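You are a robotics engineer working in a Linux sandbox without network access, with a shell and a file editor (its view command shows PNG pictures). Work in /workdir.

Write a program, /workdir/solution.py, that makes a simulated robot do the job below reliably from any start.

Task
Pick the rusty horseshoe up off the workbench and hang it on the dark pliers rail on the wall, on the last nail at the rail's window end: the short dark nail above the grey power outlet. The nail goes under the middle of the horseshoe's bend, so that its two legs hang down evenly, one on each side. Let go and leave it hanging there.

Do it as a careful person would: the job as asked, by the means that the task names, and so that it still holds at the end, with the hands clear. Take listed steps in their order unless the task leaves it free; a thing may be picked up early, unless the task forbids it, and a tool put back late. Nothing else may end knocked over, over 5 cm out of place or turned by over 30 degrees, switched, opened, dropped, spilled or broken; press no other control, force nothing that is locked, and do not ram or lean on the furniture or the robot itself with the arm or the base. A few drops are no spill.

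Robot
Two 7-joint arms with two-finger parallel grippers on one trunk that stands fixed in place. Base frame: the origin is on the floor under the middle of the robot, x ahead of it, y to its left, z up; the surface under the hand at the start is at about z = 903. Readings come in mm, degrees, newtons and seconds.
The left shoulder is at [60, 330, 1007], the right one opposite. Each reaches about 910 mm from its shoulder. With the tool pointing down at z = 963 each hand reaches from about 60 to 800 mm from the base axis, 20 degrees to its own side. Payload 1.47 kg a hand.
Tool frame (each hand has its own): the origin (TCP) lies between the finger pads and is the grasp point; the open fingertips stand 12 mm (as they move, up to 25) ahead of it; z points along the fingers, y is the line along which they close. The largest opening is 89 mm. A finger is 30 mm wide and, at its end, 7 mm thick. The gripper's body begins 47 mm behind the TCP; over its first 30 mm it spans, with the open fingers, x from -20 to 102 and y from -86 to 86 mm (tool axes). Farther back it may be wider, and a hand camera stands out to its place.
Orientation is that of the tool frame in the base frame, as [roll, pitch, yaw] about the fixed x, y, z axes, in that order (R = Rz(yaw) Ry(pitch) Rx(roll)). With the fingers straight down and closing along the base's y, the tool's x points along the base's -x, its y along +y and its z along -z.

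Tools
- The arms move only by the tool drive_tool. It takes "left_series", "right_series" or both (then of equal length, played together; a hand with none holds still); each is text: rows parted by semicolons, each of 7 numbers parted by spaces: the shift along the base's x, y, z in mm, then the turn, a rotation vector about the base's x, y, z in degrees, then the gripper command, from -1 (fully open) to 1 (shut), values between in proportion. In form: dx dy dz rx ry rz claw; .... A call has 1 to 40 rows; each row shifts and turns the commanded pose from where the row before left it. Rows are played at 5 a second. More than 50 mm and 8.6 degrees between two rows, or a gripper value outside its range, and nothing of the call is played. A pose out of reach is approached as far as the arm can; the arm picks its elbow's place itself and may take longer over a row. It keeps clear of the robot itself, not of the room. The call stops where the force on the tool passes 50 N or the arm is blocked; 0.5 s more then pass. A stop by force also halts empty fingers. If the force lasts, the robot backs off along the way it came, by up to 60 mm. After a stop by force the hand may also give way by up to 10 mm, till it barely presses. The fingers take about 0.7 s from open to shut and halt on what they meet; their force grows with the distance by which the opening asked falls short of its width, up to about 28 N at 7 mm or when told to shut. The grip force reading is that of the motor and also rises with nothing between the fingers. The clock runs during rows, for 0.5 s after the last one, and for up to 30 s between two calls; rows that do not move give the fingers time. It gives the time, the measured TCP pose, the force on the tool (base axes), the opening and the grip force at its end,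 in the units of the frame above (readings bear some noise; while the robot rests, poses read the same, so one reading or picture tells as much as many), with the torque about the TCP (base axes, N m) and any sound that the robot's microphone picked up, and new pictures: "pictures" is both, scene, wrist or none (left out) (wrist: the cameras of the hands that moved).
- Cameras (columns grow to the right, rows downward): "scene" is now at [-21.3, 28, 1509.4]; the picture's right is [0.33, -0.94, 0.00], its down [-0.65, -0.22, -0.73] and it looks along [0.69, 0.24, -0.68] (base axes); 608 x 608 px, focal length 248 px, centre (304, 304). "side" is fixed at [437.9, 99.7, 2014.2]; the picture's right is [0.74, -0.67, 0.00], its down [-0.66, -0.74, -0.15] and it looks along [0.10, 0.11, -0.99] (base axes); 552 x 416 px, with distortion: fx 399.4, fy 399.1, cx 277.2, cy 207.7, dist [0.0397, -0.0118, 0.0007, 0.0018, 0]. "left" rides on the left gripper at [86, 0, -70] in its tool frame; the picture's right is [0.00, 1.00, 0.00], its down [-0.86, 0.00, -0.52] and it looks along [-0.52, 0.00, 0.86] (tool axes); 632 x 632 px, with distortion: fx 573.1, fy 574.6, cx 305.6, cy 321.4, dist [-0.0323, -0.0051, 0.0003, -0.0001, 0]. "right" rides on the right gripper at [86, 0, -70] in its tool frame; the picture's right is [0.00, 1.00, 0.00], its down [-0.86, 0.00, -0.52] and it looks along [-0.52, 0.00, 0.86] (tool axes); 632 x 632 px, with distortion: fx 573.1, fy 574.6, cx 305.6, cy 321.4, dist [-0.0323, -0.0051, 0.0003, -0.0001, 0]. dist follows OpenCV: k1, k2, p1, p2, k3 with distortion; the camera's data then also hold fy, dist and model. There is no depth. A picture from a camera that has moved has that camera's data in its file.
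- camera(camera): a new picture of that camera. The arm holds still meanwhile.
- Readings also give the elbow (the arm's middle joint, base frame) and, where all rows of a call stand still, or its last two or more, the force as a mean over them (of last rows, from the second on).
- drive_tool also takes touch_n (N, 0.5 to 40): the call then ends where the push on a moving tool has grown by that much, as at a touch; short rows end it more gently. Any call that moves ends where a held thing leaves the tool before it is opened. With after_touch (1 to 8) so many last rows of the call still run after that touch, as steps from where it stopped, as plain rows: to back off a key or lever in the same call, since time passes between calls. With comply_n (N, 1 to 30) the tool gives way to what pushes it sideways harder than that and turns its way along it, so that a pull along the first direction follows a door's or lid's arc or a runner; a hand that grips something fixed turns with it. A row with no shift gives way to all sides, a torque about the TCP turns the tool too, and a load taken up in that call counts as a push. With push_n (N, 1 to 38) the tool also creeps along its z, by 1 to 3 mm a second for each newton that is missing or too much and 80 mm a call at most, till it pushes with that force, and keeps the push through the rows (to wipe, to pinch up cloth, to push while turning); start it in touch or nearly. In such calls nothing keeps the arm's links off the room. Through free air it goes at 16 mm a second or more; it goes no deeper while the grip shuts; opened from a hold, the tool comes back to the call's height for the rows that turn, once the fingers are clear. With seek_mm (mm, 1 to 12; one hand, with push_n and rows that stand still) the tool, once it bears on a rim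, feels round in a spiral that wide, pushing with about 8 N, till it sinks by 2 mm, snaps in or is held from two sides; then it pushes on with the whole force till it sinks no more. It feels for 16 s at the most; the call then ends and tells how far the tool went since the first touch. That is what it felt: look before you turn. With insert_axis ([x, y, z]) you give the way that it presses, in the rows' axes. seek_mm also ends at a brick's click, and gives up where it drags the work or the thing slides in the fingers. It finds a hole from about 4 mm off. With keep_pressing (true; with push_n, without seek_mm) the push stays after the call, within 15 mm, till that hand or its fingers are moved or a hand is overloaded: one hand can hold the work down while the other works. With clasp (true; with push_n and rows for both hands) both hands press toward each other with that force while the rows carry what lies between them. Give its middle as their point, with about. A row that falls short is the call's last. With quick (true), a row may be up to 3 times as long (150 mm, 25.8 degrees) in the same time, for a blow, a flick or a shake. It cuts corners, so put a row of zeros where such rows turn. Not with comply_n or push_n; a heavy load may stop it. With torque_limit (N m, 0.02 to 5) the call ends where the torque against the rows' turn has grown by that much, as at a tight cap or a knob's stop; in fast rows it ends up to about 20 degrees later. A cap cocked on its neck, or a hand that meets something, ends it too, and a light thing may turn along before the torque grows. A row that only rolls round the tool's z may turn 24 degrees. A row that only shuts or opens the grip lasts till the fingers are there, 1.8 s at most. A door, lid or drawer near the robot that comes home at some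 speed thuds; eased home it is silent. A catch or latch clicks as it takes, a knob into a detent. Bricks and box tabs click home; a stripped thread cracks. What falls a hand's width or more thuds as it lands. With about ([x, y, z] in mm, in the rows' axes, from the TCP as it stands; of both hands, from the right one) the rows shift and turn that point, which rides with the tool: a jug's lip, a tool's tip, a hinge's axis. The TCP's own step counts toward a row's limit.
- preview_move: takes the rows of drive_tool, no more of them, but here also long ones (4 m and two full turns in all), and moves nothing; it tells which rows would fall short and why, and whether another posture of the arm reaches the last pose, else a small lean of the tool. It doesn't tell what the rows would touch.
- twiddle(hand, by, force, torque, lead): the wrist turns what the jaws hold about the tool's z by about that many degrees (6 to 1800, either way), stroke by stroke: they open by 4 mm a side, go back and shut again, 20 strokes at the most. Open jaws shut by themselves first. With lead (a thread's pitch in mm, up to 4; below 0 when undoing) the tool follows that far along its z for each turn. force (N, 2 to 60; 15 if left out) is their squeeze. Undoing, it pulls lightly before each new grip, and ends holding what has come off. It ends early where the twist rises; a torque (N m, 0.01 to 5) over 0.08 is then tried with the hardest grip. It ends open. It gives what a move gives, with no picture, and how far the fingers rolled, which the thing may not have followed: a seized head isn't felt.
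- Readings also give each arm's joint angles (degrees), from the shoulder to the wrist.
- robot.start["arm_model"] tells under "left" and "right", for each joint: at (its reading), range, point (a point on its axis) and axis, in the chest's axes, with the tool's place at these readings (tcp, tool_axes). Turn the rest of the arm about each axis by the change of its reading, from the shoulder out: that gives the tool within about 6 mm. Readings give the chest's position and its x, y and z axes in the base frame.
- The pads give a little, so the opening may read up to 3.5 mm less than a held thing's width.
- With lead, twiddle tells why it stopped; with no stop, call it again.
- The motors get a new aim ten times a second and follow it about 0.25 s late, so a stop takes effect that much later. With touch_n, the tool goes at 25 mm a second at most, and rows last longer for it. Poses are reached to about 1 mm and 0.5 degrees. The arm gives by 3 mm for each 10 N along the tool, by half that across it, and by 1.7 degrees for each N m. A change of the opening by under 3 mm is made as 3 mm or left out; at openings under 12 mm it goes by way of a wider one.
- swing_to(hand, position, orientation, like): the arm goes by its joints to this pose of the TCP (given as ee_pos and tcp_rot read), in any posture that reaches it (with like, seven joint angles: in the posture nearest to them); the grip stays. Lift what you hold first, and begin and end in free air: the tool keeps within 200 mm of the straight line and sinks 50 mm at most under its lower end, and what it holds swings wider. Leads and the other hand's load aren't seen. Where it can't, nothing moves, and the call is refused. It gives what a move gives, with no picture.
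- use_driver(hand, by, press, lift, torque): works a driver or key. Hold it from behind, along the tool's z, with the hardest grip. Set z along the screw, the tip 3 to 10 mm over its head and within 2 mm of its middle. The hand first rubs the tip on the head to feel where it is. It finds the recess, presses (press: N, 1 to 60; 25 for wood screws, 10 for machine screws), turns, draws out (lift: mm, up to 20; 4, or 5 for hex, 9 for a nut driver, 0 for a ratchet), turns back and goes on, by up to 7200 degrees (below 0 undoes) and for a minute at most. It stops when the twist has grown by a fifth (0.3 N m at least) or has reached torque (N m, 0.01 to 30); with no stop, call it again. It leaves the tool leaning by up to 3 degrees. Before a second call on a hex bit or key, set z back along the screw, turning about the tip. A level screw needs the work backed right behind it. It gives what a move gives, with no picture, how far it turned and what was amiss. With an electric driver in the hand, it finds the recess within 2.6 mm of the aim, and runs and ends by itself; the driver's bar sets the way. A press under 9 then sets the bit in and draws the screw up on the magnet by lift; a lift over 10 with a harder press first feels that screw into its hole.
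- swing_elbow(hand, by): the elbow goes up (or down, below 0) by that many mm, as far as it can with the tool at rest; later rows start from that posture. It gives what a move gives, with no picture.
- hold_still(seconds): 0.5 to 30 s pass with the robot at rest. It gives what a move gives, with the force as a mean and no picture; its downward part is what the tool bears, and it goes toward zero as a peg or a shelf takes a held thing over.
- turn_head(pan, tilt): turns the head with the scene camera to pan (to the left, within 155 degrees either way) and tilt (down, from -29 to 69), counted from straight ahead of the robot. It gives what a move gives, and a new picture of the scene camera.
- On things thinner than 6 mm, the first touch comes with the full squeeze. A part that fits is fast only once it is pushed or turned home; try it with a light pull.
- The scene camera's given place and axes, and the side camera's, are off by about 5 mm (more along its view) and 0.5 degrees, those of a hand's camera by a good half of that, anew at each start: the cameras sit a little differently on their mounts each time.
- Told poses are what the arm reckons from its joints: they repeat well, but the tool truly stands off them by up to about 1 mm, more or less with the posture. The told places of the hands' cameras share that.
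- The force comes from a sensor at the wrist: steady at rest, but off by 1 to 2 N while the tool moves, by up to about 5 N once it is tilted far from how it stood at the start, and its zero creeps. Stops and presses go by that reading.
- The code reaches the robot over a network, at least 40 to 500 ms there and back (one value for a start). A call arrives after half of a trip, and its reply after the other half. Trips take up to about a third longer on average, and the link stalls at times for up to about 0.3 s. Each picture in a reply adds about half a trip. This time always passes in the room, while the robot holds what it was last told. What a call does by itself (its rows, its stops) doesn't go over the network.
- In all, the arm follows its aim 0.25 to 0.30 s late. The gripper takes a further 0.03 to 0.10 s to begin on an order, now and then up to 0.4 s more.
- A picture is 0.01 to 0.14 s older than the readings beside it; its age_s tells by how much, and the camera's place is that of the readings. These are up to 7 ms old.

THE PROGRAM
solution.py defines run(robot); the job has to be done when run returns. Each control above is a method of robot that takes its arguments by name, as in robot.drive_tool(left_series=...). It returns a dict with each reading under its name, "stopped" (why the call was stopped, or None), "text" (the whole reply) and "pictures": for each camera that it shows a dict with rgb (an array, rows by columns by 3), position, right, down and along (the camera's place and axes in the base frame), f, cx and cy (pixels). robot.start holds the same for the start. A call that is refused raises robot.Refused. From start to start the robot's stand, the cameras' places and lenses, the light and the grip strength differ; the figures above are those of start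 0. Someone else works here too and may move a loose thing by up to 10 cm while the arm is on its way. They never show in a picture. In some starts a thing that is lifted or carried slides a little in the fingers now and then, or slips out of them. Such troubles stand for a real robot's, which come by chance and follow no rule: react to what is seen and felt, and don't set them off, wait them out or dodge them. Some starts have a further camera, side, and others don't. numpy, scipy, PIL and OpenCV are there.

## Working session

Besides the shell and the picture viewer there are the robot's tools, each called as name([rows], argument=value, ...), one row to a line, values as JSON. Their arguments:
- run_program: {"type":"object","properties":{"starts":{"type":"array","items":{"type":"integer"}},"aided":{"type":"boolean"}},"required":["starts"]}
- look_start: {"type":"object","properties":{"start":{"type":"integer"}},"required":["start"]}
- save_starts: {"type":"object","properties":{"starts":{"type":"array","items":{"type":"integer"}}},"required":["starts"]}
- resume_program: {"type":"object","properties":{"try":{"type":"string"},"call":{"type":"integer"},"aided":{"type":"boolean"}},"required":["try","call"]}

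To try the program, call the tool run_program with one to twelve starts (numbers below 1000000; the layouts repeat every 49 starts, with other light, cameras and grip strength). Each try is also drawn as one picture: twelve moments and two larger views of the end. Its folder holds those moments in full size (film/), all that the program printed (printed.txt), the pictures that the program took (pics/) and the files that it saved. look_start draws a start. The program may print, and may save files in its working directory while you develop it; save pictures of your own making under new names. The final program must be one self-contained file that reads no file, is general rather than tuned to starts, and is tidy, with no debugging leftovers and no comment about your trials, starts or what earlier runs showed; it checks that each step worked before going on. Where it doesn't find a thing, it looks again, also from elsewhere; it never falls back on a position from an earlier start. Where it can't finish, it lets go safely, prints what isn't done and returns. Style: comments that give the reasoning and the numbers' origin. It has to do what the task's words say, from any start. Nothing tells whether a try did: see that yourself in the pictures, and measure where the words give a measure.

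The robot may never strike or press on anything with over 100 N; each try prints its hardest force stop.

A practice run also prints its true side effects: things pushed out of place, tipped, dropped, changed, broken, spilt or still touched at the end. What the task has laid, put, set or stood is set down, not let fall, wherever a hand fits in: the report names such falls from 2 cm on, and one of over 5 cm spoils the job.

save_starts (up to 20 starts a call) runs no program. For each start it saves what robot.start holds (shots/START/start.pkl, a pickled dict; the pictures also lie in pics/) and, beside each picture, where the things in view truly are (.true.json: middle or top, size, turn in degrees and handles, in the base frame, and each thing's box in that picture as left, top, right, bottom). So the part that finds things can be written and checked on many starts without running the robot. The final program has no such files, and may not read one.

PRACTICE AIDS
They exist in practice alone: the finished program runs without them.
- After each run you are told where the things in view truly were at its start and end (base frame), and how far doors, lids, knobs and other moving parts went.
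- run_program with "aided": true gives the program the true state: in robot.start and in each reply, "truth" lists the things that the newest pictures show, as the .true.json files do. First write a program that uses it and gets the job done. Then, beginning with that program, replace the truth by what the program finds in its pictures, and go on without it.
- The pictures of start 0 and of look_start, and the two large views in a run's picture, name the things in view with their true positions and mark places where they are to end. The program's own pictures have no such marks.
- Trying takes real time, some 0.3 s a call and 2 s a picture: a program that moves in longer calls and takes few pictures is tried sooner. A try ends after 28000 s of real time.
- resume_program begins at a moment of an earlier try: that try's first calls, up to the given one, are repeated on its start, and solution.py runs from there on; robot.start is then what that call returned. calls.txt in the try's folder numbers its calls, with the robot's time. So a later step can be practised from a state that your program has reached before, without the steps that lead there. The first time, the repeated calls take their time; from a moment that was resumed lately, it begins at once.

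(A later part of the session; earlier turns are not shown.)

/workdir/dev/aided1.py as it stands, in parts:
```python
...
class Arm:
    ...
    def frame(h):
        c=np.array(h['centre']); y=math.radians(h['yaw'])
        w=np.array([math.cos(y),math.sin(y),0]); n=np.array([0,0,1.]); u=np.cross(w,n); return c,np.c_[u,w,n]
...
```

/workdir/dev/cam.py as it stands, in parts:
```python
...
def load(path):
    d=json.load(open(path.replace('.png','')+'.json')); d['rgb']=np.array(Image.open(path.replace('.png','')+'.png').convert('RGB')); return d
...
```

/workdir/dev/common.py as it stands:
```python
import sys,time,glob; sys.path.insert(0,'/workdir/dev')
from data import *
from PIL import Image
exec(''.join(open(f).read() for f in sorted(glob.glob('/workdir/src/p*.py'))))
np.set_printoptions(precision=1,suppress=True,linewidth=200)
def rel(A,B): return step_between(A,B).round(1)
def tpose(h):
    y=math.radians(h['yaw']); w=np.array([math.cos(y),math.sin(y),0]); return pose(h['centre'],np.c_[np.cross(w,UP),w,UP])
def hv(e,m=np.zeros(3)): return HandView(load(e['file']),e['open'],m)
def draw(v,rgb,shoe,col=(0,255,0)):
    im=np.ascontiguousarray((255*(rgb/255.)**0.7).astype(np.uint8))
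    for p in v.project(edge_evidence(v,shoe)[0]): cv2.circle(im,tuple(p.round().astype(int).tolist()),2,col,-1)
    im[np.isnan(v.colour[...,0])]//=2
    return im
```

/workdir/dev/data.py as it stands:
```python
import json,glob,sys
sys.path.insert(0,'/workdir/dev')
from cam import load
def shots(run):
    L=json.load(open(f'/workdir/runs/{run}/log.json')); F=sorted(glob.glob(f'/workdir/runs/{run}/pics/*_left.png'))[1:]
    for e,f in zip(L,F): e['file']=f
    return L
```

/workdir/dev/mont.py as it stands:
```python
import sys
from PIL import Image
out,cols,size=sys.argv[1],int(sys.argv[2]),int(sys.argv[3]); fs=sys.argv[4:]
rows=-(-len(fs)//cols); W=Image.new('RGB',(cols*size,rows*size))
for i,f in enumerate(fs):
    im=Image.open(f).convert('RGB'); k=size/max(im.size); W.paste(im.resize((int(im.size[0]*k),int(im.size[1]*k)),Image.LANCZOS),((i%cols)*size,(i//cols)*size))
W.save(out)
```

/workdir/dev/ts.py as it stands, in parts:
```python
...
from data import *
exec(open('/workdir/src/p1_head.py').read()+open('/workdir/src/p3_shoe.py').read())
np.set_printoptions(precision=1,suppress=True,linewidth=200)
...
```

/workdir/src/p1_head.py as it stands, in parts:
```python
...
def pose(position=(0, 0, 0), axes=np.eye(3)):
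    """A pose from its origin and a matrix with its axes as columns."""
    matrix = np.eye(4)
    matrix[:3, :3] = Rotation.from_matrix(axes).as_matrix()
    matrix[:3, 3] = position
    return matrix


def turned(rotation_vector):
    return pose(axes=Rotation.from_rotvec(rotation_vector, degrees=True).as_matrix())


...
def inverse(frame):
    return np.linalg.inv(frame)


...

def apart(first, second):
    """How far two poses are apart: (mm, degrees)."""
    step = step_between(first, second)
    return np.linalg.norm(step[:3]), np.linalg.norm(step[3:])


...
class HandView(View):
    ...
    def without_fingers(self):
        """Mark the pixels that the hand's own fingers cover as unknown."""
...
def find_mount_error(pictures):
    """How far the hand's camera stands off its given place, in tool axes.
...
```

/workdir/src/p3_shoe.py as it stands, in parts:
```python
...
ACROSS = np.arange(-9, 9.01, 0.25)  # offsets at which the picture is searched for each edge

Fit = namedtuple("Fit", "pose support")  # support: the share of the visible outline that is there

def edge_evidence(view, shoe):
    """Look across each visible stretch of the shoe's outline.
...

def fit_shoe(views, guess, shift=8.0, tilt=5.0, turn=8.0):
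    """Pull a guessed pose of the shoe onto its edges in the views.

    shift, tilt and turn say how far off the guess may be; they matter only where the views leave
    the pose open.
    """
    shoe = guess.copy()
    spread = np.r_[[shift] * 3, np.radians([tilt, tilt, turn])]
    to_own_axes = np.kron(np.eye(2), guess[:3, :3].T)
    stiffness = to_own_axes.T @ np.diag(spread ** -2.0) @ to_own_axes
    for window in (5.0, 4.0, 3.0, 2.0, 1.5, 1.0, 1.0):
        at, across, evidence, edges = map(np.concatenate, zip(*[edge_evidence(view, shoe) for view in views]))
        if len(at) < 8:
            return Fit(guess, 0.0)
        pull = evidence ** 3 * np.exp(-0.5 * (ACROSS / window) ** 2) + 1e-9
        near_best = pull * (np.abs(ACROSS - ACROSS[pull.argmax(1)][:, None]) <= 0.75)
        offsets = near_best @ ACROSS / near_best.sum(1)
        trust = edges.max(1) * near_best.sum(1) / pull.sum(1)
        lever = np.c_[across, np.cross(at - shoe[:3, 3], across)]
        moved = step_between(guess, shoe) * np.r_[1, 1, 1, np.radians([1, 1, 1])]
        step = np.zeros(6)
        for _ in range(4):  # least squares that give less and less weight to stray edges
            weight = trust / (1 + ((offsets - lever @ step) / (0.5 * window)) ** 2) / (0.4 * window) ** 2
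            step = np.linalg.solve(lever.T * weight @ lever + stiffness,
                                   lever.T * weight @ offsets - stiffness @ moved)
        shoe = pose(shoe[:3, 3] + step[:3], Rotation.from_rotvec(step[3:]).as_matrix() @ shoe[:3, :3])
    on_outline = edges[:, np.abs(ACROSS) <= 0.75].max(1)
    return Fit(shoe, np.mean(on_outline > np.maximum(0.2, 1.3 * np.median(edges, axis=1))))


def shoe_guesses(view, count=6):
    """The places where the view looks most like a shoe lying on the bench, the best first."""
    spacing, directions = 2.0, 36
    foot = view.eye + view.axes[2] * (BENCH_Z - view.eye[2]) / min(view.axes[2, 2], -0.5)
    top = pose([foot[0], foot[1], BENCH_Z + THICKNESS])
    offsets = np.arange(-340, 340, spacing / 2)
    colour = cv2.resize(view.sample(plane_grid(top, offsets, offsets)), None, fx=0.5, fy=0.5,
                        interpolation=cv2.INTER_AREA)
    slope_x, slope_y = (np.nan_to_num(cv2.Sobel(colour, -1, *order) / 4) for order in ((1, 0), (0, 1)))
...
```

View /workdir/dev/z.png

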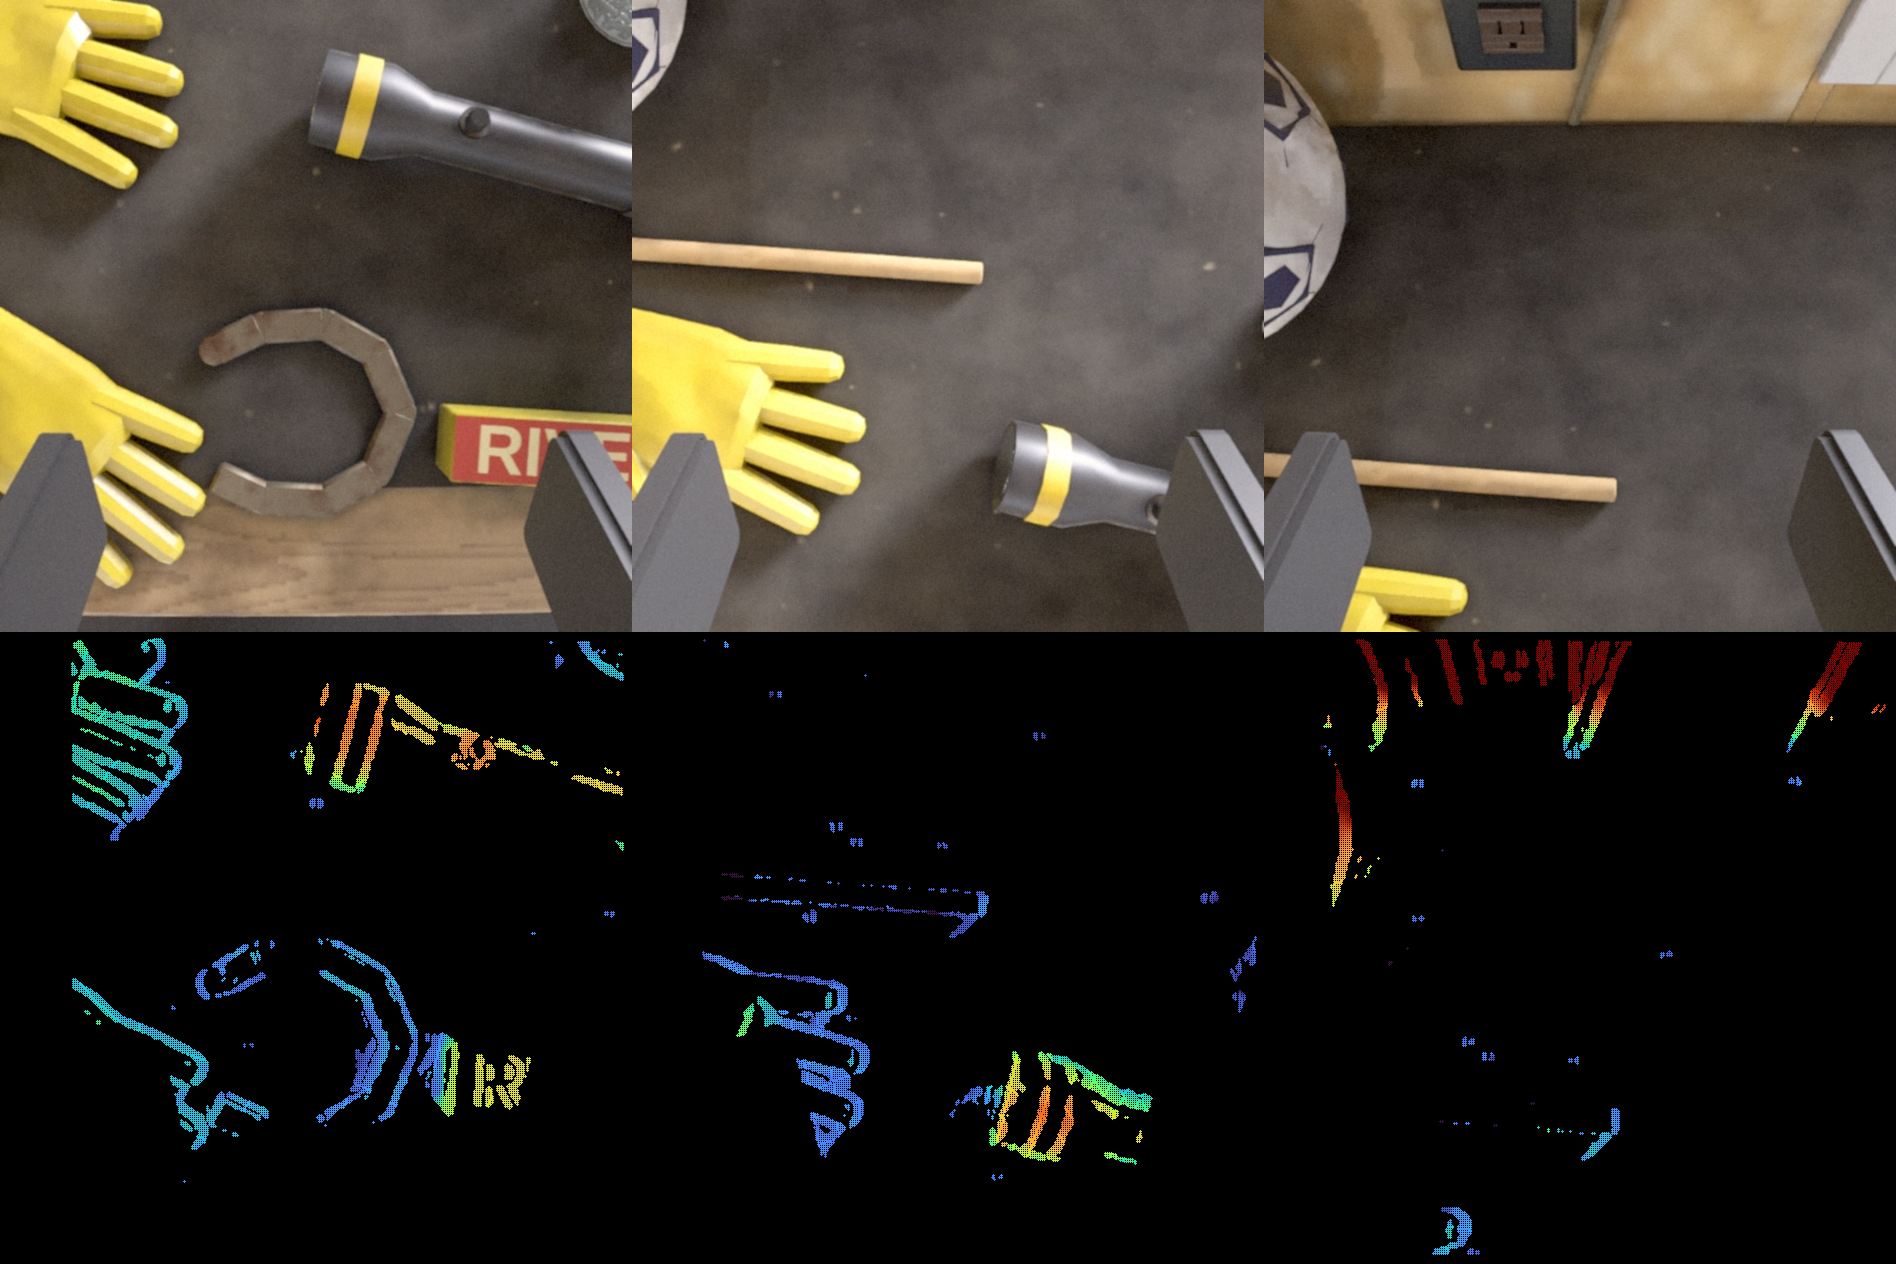

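```bash
cd /workdir && python3 - <<'E'
s=open('src/p3_shoe.py').read()
a=s.index('def fit_shoe'); b=s.index('def shoe_guesses')
s=s[:a]+'''def fit_shoe(views, guess, play=FREE, pivot=None):
    """Pull a guessed pose of the shoe onto its edges in the views.

    `play` says how far it may have shifted along and turned about the axes of `pivot`, or of its
    own frame. That matters only where the views leave the pose open.
    """
    pivot = guess if pivot is None else pivot
    to_radians = np.r_[1, 1, 1, np.radians([1, 1, 1])]
    to_pivot_axes = np.kron(np.eye(2), pivot[:3, :3].T)
    stiffness = to_pivot_axes.T @ np.diag((play * to_radians) ** -2.0) @ to_pivot_axes
    shoe, moved = guess, np.zeros(6)
    for window in (5.0, 4.0, 3.0, 2.0, 1.5, 1.0, 0.6, 0.6):
        at, across, evidence, edges = map(np.concatenate, zip(*[edge_evidence(view, shoe) for view in views]))
        if len(at) < 8:
            return Fit(guess, 0.0)
        pull = evidence ** 3 * np.exp(-0.5 * (ACROSS / max(window, 1.0)) ** 2) + 1e-9
        near_best = pull * (np.abs(ACROSS - ACROSS[pull.argmax(1)][:, None]) <= 0.75)
        offsets = near_best @ ACROSS / near_best.sum(1)
        trust = edges.max(1) * near_best.sum(1) / pull.sum(1)
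        lever = np.c_[across, np.cross(at - pivot[:3, 3] - moved[:3], across)]
        step = np.zeros(6)
        for _ in range(4):  # least squares that give less and less weight to stray edges
            weight = trust / (1 + ((offsets - lever @ step) / (0.5 * window)) ** 2) / (0.3 * window) ** 2
            step = np.linalg.solve(lever.T * weight @ lever + stiffness,
                                   lever.T * weight @ offsets - stiffness @ moved)
        moved += step
        shoe = stepped(pivot, moved / to_radians) @ inverse(pivot) @ guess
    on_outline = edges[:, np.abs(ACROSS) <= 0.75].max(1)
    return Fit(shoe, np.mean(on_outline > np.maximum(0.2, 1.3 * np.median(edges, axis=1))))


'''+s[b:]
s=s.replace('''Fit = namedtuple''','''# How a shoe can move, in mm along and degrees about x, y and z.
FREE = np.array([8, 8, 8, 5, 5, 8.0])
ON_BENCH = np.array([3, 3, 0.3, 0.5, 0.5, 4])  # pushed about, but not lifted
IN_FINGERS = np.array([3, 0.15, 3, 6, 4, 0.2])  # tool axes: the pads fix its place across them

Fit = namedtuple''')
open('src/p3_shoe.py','w').write(s)
s=open('src/p1_head.py').read()
s=s.replace('''def apart(''','''def stepped(start, step):
    return pose(start[:3, 3] + step[:3], turned(step[3:])[:3, :3] @ start[:3, :3])


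def apart(''')
open('src/p1_head.py','w').write(s)
E
cat > dev/th.py <<'E'
exec(open('/workdir/dev/common.py').read())
for s in range(1,13):
    A=shots(f'006_start{s}'); L={e['tag']:e for e in A}
    m=find_mount_error([load(e['file']) for e in A[1:6]])
    V={k:hv(L[k],m).without_fingers() for k in L}
    T=tpose(L['high']['h']); f=fit_shoe([V['mid'],V['low']],fit_shoe([V['mid']],T).pose)
    g=fit_shoe([V['shut']],f.pose,ON_BENCH)
    held=inverse(V['shut'].tool)@g.pose
    tr=lambda k:(np.array(L[k]['h']['centre'])-L[k]['p'])@np.array(L[k]['R'])
    print(s,'bench',round(f.support,2),rel(T,f.pose),'held',held[:3,3],'true',tr('shut'))
    for k in ('lift','carry','upright','front','over nail','seated'):
        if k not in V or L[k]['open']<10 : continue
        g=fit_shoe([V[k]],V[k].tool@held,IN_FINGERS,V[k].tool@pose([0,0,21.5]))
        print('   ',k,round(g.support,2),'rel(tool)',rel(held,inverse(V[k].tool)@g.pose),'true',tr(k)-tr('shut'),L[k]['h']['tilt'])
E
python3 dev/th.py
```

```text
1 bench 1.0 [ 0.3 -0.1  0.3  0.9 -0.2 -0.1] held [ 2.5 52.1 21.7] true [ 2.5 52.8 22. ]
    lift 1.0 rel(tool) [ 0.3 -0.  -0.5 -0.3  0.3 -0. ] true [-0.3 -0.3 -0.2] 0
    carry 1.0 rel(tool) [ 0.3 -0.  -0.   0.1  0.6 -0. ] true [0.1 0.5 0.3] 0
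    upright 1.0 rel(tool) [ 0.2 -0.   0.4  0.5  0.6 -0. ] true [-0.6  0.8  0.5] 90
    front 1.0 rel(tool) [ 0.1 -0.   0.  -0.1  0.  -0. ] true [-0.6 -1.  -0.1] 90
    over nail 1.0 rel(tool) [ 0.6 -0.   0.1  0.8  1.1 -0. ] true [-0.1  0.2  0.5] 90
    seated 1.0 rel(tool) [ 0.2 -0.   0.7  0.8  0.6 -0. ] true [-0.1  0.3  0.5] 90
2 bench 1.0 [ 0.7 -0.2 -0.2  0.3 -0.4 -0.2] held [ 2.5 52.2 21.3] true [ 1.8 52.6 21.8]
    lift 1.0 rel(tool) [ 0.4 -0.  -0.8 -0.7  0.2 -0. ] true [0.1 0.2 0.7] 0
    carry 1.0 rel(tool) [ 0.7 -0.   3.3  1.6 -1.  -0. ] true [-0.4  0.3  4.1] 3
3 bench 0.99 [ 1.6  0.2  0.1  1.2 -0.3  0.1] held [ 2.1 52.2 21.9] true [ 2.3 53.7 22. ]
    lift 1.0 rel(tool) [ 0.6 -0.  -1.3 -0.8  0.3 -0. ] true [ 0.3 -0.7  0.1] 0
    carry 1.0 rel(tool) [ 0.9 -0.  -1.6 -1.   0.5 -0. ] true [-0.1 -0.6  0.5] 0
    upright 1.0 rel(tool) [ 0.8 -0.1  4.7  2.9 -1.9 -0. ] true [ 1.7 -2.5  5.1] 89
    front 1.0 rel(tool) [ 0.7 -0.1  4.2  2.4 -2.6 -0. ] true [ 2.4 -1.9  5.4] 89
    over nail 1.0 rel(tool) [ 1.3 -0.   1.2 -0.  -1.4  0. ] true [ 1.9 -0.8  2.9] 88
    seated 1.0 rel(tool) [ 0.6 -0.   1.7 -0.2 -1.1 -0. ] true [ 2.3 -1.   1.6] 88
4 bench 1.0 [-0.1 -0.9 -0.   0.9 -0.3  0.5] held [ 2.6 51.9 21.5] true [ 1.7 52.4 21.7]
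    lift 1.0 rel(tool) [ 0.6 -0.  -1.1 -0.5  0.4 -0. ] true [-0.2  0.7  0.2] 0
    carry 1.0 rel(tool) [ 0.8 -0.  -1.5 -0.8  0.5  0. ] true [-0.5  0.5  0.2] 0
    upright 1.0 rel(tool) [ 0.5 -0.  -0.1  0.5  0.7  0. ] true [-0.6  1.4  0.2] 90
    front 1.0 rel(tool) [ 0.3 -0.  -0.5  0.1  0.1 -0. ] true [-0.7  1.   0.6] 90
    over nail 1.0 rel(tool) [ 0.5 -0.  -0.6  0.1  0.6  0. ] true [-0.6 -0.2  0.8] 90
    seated 1.0 rel(tool) [ 0.3 -0.  -0.3 -0.   0.4  0. ] true [-0.3  0.7  0.7] 90
5 bench 1.0 [ 0.6 -1.1 -0.4  1.  -0.2  0.8] held [ 2.7 52.1 21.6] true [ 1.8 53.  21.6]
    lift 1.0 rel(tool) [ 0.9 -0.1  4.1  2.8 -0.3 -0. ] true [-0.7 -0.4  5.3] 4
    carry 1.0 rel(tool) [ 0.8 -0.1  4.4  3.1 -0.3 -0. ] true [-0.6  0.1  6.2] 4
    upright 1.0 rel(tool) [ 0.3 -0.2  5.9  4.1  0.1 -0. ] true [0.4 0.1 6.6] 91
    front 1.0 rel(tool) [ 0.1 -0.1  5.6  3.8 -0.8 -0. ] true [0.6 0.4 5.8] 92
    over nail 1.0 rel(tool) [ 0.9 -0.   0.8 -0.2 -0.5 -0. ] true [1.3 0.3 2.2] 89
    seated 1.0 rel(tool) [ 0.7 -0.   1.5  0.3 -0.4  0. ] true [ 0.6 -0.3  1.8] 89
6 bench 1.0 [ 0.2 -2.1  0.3  0.2 -0.3  0.5] held [ 3.4 52.  21.4] true [ 2.9 53.4 22.1]
    lift 1.0 rel(tool) [ 0.4 -0.  -0.9 -0.7  0.2 -0. ] true [-0.5 -0.4 -0.7] 0
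    carry 1.0 rel(tool) [ 0.8 -0.  -1.5 -1.2  0.6  0. ] true [-0.7 -1.   0.2] 0
    upright 1.0 rel(tool) [ 0.6 -0.  -0.4 -0.   1.  -0. ] true [-0.5  0.   0.2] 90
    front 1.0 rel(tool) [ 0.5 -0.  -1.2 -1.   0.1  0. ] true [-0.4 -0.3  0.1] 90
    over nail 1.0 rel(tool) [ 0.5 -0.  -0.2  0.3  0.7  0. ] true [-0.8 -0.1  0.2] 90
    seated 1.0 rel(tool) [ 0.2 -0.  -0.2 -0.2  0.4  0. ] true [-0.3  0.4 -0.4] 90
7 bench 1.0 [ 0.3 -1.8  0.3 -0.4 -0.6  0.2] held [ 3.3 51.8 21. ] true [ 2.1 52.9 21.5]
    lift 1.0 rel(tool) [ 0.3 -0.  -0.7 -0.8  0.1 -0. ] true [ 1.  0. -0.] 0
    carry 1.0 rel(tool) [ 0.9 -0.  -1.7 -1.2  0.5  0. ] true [-0.1 -0.7 -0.5] 0
    upright 0.83 rel(tool) [ 1.6  0.   1.6  1.6 -1.8  0. ] true [-3.5  1.6  8.7] 86
    front 1.0 rel(tool) [ 1.7  0.   0.6  1.  -2.6  0. ] true [-3.9 -0.3  9. ] 87
8 bench 1.0 [ 0.5 -2.1  1.4 -0.3 -0.3  0.5] held [ 3.5 51.8 21.1] true [ 2.  53.5 22.7]
9 bench 1.0 [-0.2 -0.9 -0.1  0.2 -0.4  0.1] held [ 3.2 51.9 21.6] true [ 2.1 53.  21.7]
    lift 1.0 rel(tool) [ 0.4 -0.  -0.7 -0.4  0.4 -0. ] true [-0.3 -0.3  0.5] 0
    carry 1.0 rel(tool) [ 0.4  0.  -0.8 -0.7  0.4 -0. ] true [-0.5 -0.1 -0.5] 0
    upright 1.0 rel(tool) [ 0.3 -0.   0.3  0.5  0.8 -0. ] true [ 0.4 -0.9  0.5] 90
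    front 1.0 rel(tool) [ 0.2 -0.  -0.6 -0.6  0.1 -0. ] true [ 0.8 -0.6  0.1] 90
    over nail 1.0 rel(tool) [ 0.2 -0.  -0.1 -0.1  0.4  0. ] true [ 0.5 -1.  -0. ] 90
    seated 1.0 rel(tool) [ 0.2 -0.  -0.2 -0.2  0.4 -0. ] true [ 0.8 -0.6 -0.2] 90
10 bench 1.0 [-1.2 -1.   0.3  0.4  0.2  0.8] held [ 2.2 52.1 21.8] true [ 2.2 53.1 22.3]
    lift 1.0 rel(tool) [ 0.5  0.  -1.2 -0.6  0.1 -0. ] true [-0.3 -0.6  0.4] 0
    carry 1.0 rel(tool) [ 0.6 -0.  -0.9 -0.4  0.3  0. ] true [-0.9 -0.6  0.5] 1
    upright 1.0 rel(tool) [ 0.7 -0.  -0.4  0.2  0.6  0. ] true [-1.8  0.8  0.5] 90
    front 1.0 rel(tool) [ 0.4 -0.  -0.4  0.2 -0.2  0. ] true [-0.6  0.3  0.3] 90
    over nail 1.0 rel(tool) [ 0.7 -0.  -1.1 -0.3  0.5  0. ] true [-0.4  0.4  0.3] 90
    seated 1.0 rel(tool) [ 0.3 -0.   0.   0.4  0.2  0. ] true [ 0.  -0.   0.3] 90
11 bench 1.0 [ 0.3 -1.7  0.2 -0.2 -0.5  0.2] held [ 2.9 51.9 22.6] true [ 2.3 52.8 22.9]
12 bench 1.0 [-0.1 -0.7  0.4  0.3 -0.4  0.7] held [ 3.  51.9 21.5] true [ 1.7 53.1 21.9]
    lift 1.0 rel(tool) [ 0.3 -0.  -0.9 -0.7  0.1 -0. ] true [-0.  -0.3  0.1] 0
```

```bash
cd /workdir && python3 - <<'E'
s=open('src/p3_shoe.py').read()
s=s.replace('''Fit = namedtuple("Fit", "pose support")  # support: the share of the visible outline that is there''',
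'''# support: the share of the visible outline that is there; match: how sharply, to rank rival fits
Fit = namedtuple("Fit", "pose support match")''')
s=s.replace("return Fit(guess, 0.0)","return Fit(guess, 0.0, 0.0)")
s=s.replace('''    return Fit(shoe, np.mean(on_outline > np.maximum(0.2, 1.3 * np.median(edges, axis=1))))
''','''    support = np.mean(on_outline > np.maximum(0.2, 1.3 * np.median(edges, axis=1)))
    return Fit(shoe, support, support * evidence[:, ACROSS == 0].mean())


def best_fit(views, guesses, play=FREE, pivot=None):
    """The best of the fits from several guesses, or None if the views don't bear it out."""
    best = max((fit_shoe(views, guess, play, pivot) for guess in guesses), key=lambda fit: fit.match, default=None)
    return best.pose if best and best.support >= 0.8 else None
''')
open('src/p3_shoe.py','w').write(s)
E
cat > dev/th.py <<'E'
exec(open('/workdir/dev/common.py').read())
for s in (2,3,5,7,4):
    A=shots(f'006_start{s}'); L={e['tag']:e for e in A}
    m=find_mount_error([load(e['file']) for e in A[1:6]])
    V={k:hv(L[k],m).without_fingers() for k in L}
    T=tpose(L['high']['h']); f=fit_shoe([V['mid'],V['low']],fit_shoe([V['mid']],T).pose)
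    g=fit_shoe([V['shut']],f.pose,ON_BENCH)
    held=inverse(V['shut'].tool)@g.pose
    tr=lambda k:(np.array(L[k]['h']['centre'])-L[k]['p'])@np.array(L[k]['R'])
    print(s,'bench',round(f.support,2),rel(T,f.pose),'held',held[:3,3],'true',tr('shut'))
    for k in ('carry','upright','front','over nail'):
        if k not in V or L[k]['open']<10 : continue
        print('   ',k,'true',tr(k)-tr('shut'),L[k]['h']['tilt'])
        for d in (0,3,6):
            g=fit_shoe([V[k]],V[k].tool@pose([-0.6*d,0,d])@held,IN_FINGERS,V[k].tool@pose([0,0,21.5]))
            print('        ',d,round(g.support,2),round(g.match,3),'rel(tool)',rel(held,inverse(V[k].tool)@g.pose))
E
python3 dev/th.py
```

```text
2 bench 1.0 [ 0.7 -0.2 -0.2  0.3 -0.4 -0.2] held [ 2.5 52.2 21.3] true [ 1.8 52.6 21.8]
    carry true [-0.4  0.3  4.1] 3
         0 1.0 1.121 rel(tool) [ 0.7 -0.   3.3  1.6 -1.  -0. ]
         3 1.0 1.123 rel(tool) [ 0.5 -0.1  3.7  1.9 -1.   0. ]
         6 1.0 1.118 rel(tool) [ 0.6 -0.1  3.3  1.4 -1.1 -0. ]
3 bench 0.99 [ 1.6  0.2  0.1  1.2 -0.3  0.1] held [ 2.1 52.2 21.9] true [ 2.3 53.7 22. ]
    carry true [-0.1 -0.6  0.5] 0
         0 1.0 1.124 rel(tool) [ 0.9 -0.  -1.6 -1.   0.5 -0. ]
         3 1.0 1.129 rel(tool) [ 0.4  0.1 -1.4 -1.5 -0.3 -0. ]
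         6 1.0 0.94 rel(tool) [-2.6 -0.   3.4  0.1 -1.7  0. ]
    upright true [ 1.7 -2.5  5.1] 89
         0 1.0 1.027 rel(tool) [ 0.8 -0.1  4.7  2.9 -1.9 -0. ]
         3 1.0 1.029 rel(tool) [ 0.7 -0.3  5.1  3.4 -1.6  0. ]
         6 1.0 1.029 rel(tool) [ 0.8 -0.5  5.1  3.6 -1.2  0. ]
    front true [ 2.4 -1.9  5.4] 89
         0 1.0 0.92 rel(tool) [ 0.7 -0.1  4.2  2.4 -2.6 -0. ]
         3 1.0 0.919 rel(tool) [ 0.6 -0.3  4.6  2.8 -2.4  0. ]
         6 1.0 0.914 rel(tool) [ 0.6 -0.4  4.6  2.9 -2.2  0. ]
    over nail true [ 1.9 -0.8  2.9] 88
         0 1.0 0.763 rel(tool) [ 1.3 -0.   1.2 -0.  -1.4  0. ]
         3 1.0 0.759 rel(tool) [ 0.8 -0.1  2.5  0.8 -1.7  0. ]
         6 1.0 0.776 rel(tool) [ 0.7 -0.1  2.7  1.  -1.7  0. ]
5 bench 1.0 [ 0.6 -1.1 -0.4  1.  -0.2  0.8] held [ 2.7 52.1 21.6] true [ 1.8 53.  21.6]
    carry true [-0.6  0.1  6.2] 4
         0 1.0 1.085 rel(tool) [ 0.8 -0.1  4.4  3.1 -0.3 -0. ]
         3 1.0 1.082 rel(tool) [ 0.7 -0.3  4.8  3.4 -0.1 -0. ]
         6 1.0 1.083 rel(tool) [ 0.7 -0.4  4.7  3.5  0.2 -0. ]
    upright true [0.4 0.1 6.6] 91
         0 1.0 0.977 rel(tool) [ 0.3 -0.2  5.9  4.1  0.1 -0. ]
         3 1.0 0.984 rel(tool) [ 0.4 -0.4  6.1  4.3  0.4 -0. ]
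         6 1.0 0.987 rel(tool) [ 0.5 -0.7  6.2  4.9  1.1 -0. ]
    front true [0.6 0.4 5.8] 92
         0 1.0 0.86 rel(tool) [ 0.1 -0.1  5.6  3.8 -0.8 -0. ]
         3 1.0 0.862 rel(tool) [ 0.2 -0.3  5.6  4.  -0.3 -0. ]
         6 1.0 0.861 rel(tool) [ 0.4 -0.5  5.6  4.3  0.2 -0. ]
    over nail true [1.3 0.3 2.2] 89
         0 1.0 0.766 rel(tool) [ 0.9 -0.   0.8 -0.2 -0.5 -0. ]
         3 1.0 0.756 rel(tool) [ 0.4 -0.1  2.4  0.9 -0.9  0. ]
         6 1.0 0.806 rel(tool) [ 0.2 -0.1  2.5  0.5 -1.2  0. ]
7 bench 1.0 [ 0.3 -1.8  0.3 -0.4 -0.6  0.2] held [ 3.3 51.8 21. ] true [ 2.1 52.9 21.5]
    carry true [-0.1 -0.7 -0.5] 0
         0 1.0 1.122 rel(tool) [ 0.9 -0.  -1.7 -1.2  0.5  0. ]
         3 1.0 1.135 rel(tool) [ 0.1  0.  -0.7 -1.   0.   0. ]
         6 1.0 1.098 rel(tool) [-0.5  0.2 -0.2 -1.5 -0.9  0. ]
    upright true [-3.5  1.6  8.7] 86
         0 0.83 0.658 rel(tool) [ 1.6  0.   1.6  1.6 -1.8  0. ]
         3 1.0 0.795 rel(tool) [-0.8 -0.1  4.1  0.8 -3.5  0. ]
         6 1.0 0.914 rel(tool) [-2.  -0.4  7.2  3.  -3.6  0. ]
    front true [-3.9 -0.3  9. ] 87
         0 1.0 0.701 rel(tool) [ 1.7  0.   0.6  1.  -2.6  0. ]
         3 1.0 0.745 rel(tool) [-1.3 -0.2  5.2  2.  -4.4  0. ]
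         6 1.0 0.83 rel(tool) [-2.3 -0.4  7.1  3.  -4.6  0. ]
4 bench 1.0 [-0.1 -0.9 -0.   0.9 -0.3  0.5] held [ 2.6 51.9 21.5] true [ 1.7 52.4 21.7]
    carry true [-0.5  0.5  0.2] 0
         0 1.0 1.144 rel(tool) [ 0.8 -0.  -1.5 -0.8  0.5  0. ]
         3 1.0 1.135 rel(tool) [ 0.4  0.1 -1.1 -1.   0.1  0. ]
         6 1.0 0.96 rel(tool) [-1.9  0.1  1.9 -1.  -1.7  0. ]
    upright true [-0.6  1.4  0.2] 90
         0 1.0 1.009 rel(tool) [ 0.5 -0.  -0.1  0.5  0.7  0. ]
         3 1.0 0.991 rel(tool) [ 0.1 -0.   0.5  0.6  0.4  0. ]
         6 1.0 0.819 rel(tool) [-1.2 -0.   2.2  0.5 -0.7  0. ]
    front true [-0.7  1.   0.6] 90
         0 1.0 0.925 rel(tool) [ 0.3 -0.  -0.5  0.1  0.1 -0. ]
         3 1.0 0.913 rel(tool) [-0.1  0.  -0.1 -0.1 -0.4  0. ]
         6 1.0 0.773 rel(tool) [-1.9 -0.   2.5  0.4 -1.4 -0. ]
    over nail true [-0.6 -0.2  0.8] 90
         0 1.0 0.844 rel(tool) [ 0.5 -0.  -0.6  0.1  0.6  0. ]
         3 1.0 0.847 rel(tool) [ 0.2 -0.   0.   0.2  0.3  0. ]
         6 1.0 0.821 rel(tool) [-0.   0.1 -0.2 -0.4 -0.2  0. ]
```

```bash
cd /workdir && python3 dev/mont.py dev/m.png 2 900 runs/012_start0/pics/000_scene.png runs/012_start0/pics/000_side.png; python3 - <<'E'
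exec(open('/workdir/dev/common.py').read())
for s in (1,3,5):
  for e in shots(f'006_start{s}'):
    if e['tag'] in('low','carry','upright','front','close'): print(s,e['tag'],np.array(e['p']),e['j'],e['elbow'])
E
```

```text
1 close [ 792.2  184.2 1200.1] [18.3, 28.3, 3.8, 91.6, 38.1, -36.8, -65.0] [235.0, 268.8, 1240.0]
1 close [ 802.1  149.6 1236.5] [28.5, 32.3, -4.2, 76.9, 56.5, -30.4, -81.3] [238.2, 238.0, 1227.0]
1 close [ 807.3  109.4 1201.9] [31.9, 39.0, -4.6, 71.8, 58.4, -33.7, -81.0] [252.9, 214.0, 1202.0]
1 close [ 812.7  208.5 1241.7] [19.1, 28.8, -0.8, 83.3, 41.8, -28.4, -69.0] [236.9, 270.0, 1238.8]
1 low [410.6  74.  961.9] [136.4, 23.4, -108.0, 123.4, 24.4, 66.7, -104.3] [21.3, 224.0, 1282.1]
1 carry [ 480.6  196.5 1119.8] [129.6, 14.9, -121.7, 99.2, 12.8, 88.3, -114.6] [63.0, 264.0, 1296.9]
1 upright [ 700.2  196.4 1207.6] [92.0, 49.8, -96.3, 102.8, 155.3, 11.8, -137.8] [104.0, 108.1, 1201.2]
1 front [ 808.6  195.1 1207.1] [63.2, 53.3, -77.3, 74.6, 150.2, 6.6, -129.9] [215.0, 137.0, 1173.0]
3 close [ 792.6  284.7 1200.9] [5.4, 23.0, 2.1, 101.3, 12.9, -34.9, -42.4] [221.9, 313.0, 1256.1]
3 close [ 801.8  248.6 1237.7] [15.0, 23.9, -3.4, 93.3, 25.1, -29.3, -52.0] [221.9, 289.9, 1254.0]
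3 close [ 807.1  209.1 1200.9] [20.6, 29.2, -5.0, 91.4, 30.4, -33.7, -54.7] [237.9, 268.1, 1236.9]
3 close [ 812.   308.9 1241.2] [1.6, 23.8, 2.8, 93.4, 9.1, -27.5, -39.7] [226.2, 323.0, 1254.0]
3 low [410.2 174.2 961.7] [-1.2, -17.3, 23.2, 134.1, 7.8, 62.4, -103.7] [19.0, 308.0, 1300.9]
3 carry [ 480.6  296.4 1119.6] [-6.8, -10.4, 10.0, 102.9, 1.7, 87.2, -118.0] [59.1, 321.0, 1304.9]
3 upright [ 700.7  295.7 1209.3] [-86.8, -25.7, 82.2, 107.7, 163.1, 16.5, -169.5] [104.9, 207.1, 1274.2]
3 front [ 808.4  296.8 1208.5] [-121.6, -43.7, 104.8, 83.8, 151.2, 17.4, -140.6] [215.1, 175.9, 1209.1]
5 close [ 792.5  234.3 1200.9] [9.5, 25.2, 6.3, 97.6, 26.1, -36.4, -54.9] [228.9, 296.1, 1250.0]
5 close [ 801.7  200.2 1236.6] [20.4, 27.3, -0.9, 86.4, 42.0, -30.5, -68.6] [230.1, 268.0, 1243.0]
5 close [ 806.4  159.3 1202. ] [24.3, 32.9, -1.2, 83.5, 44.0, -34.4, -69.0] [246.1, 246.8, 1224.0]
5 close [ 811.4  256.9 1239.6] [8.9, 25.4, 3.8, 90.2, 26.3, -28.5, -56.2] [231.1, 300.0, 1249.1]
5 low [410.7 124.9 961.7] [100.1, -26.8, -62.2, 128.7, -25.5, 67.2, -69.6] [125.1, 430.0, 1280.1]
5 carry [ 480.   246.6 1120. ] [95.3, -29.7, -62.7, 100.2, -26.3, 93.8, -87.0] [118.0, 449.0, 1273.0]
5 upright [ 701.2  246.5 1208. ] [21.8, 7.6, -6.9, 120.7, 24.2, -39.5, -49.1] [146.0, 302.0, 1291.1]
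5 front [ 809.3  247.  1210. ] [18.0, 27.1, -8.4, 94.0, 20.3, -32.2, -44.2] [234.1, 281.8, 1244.0]
```

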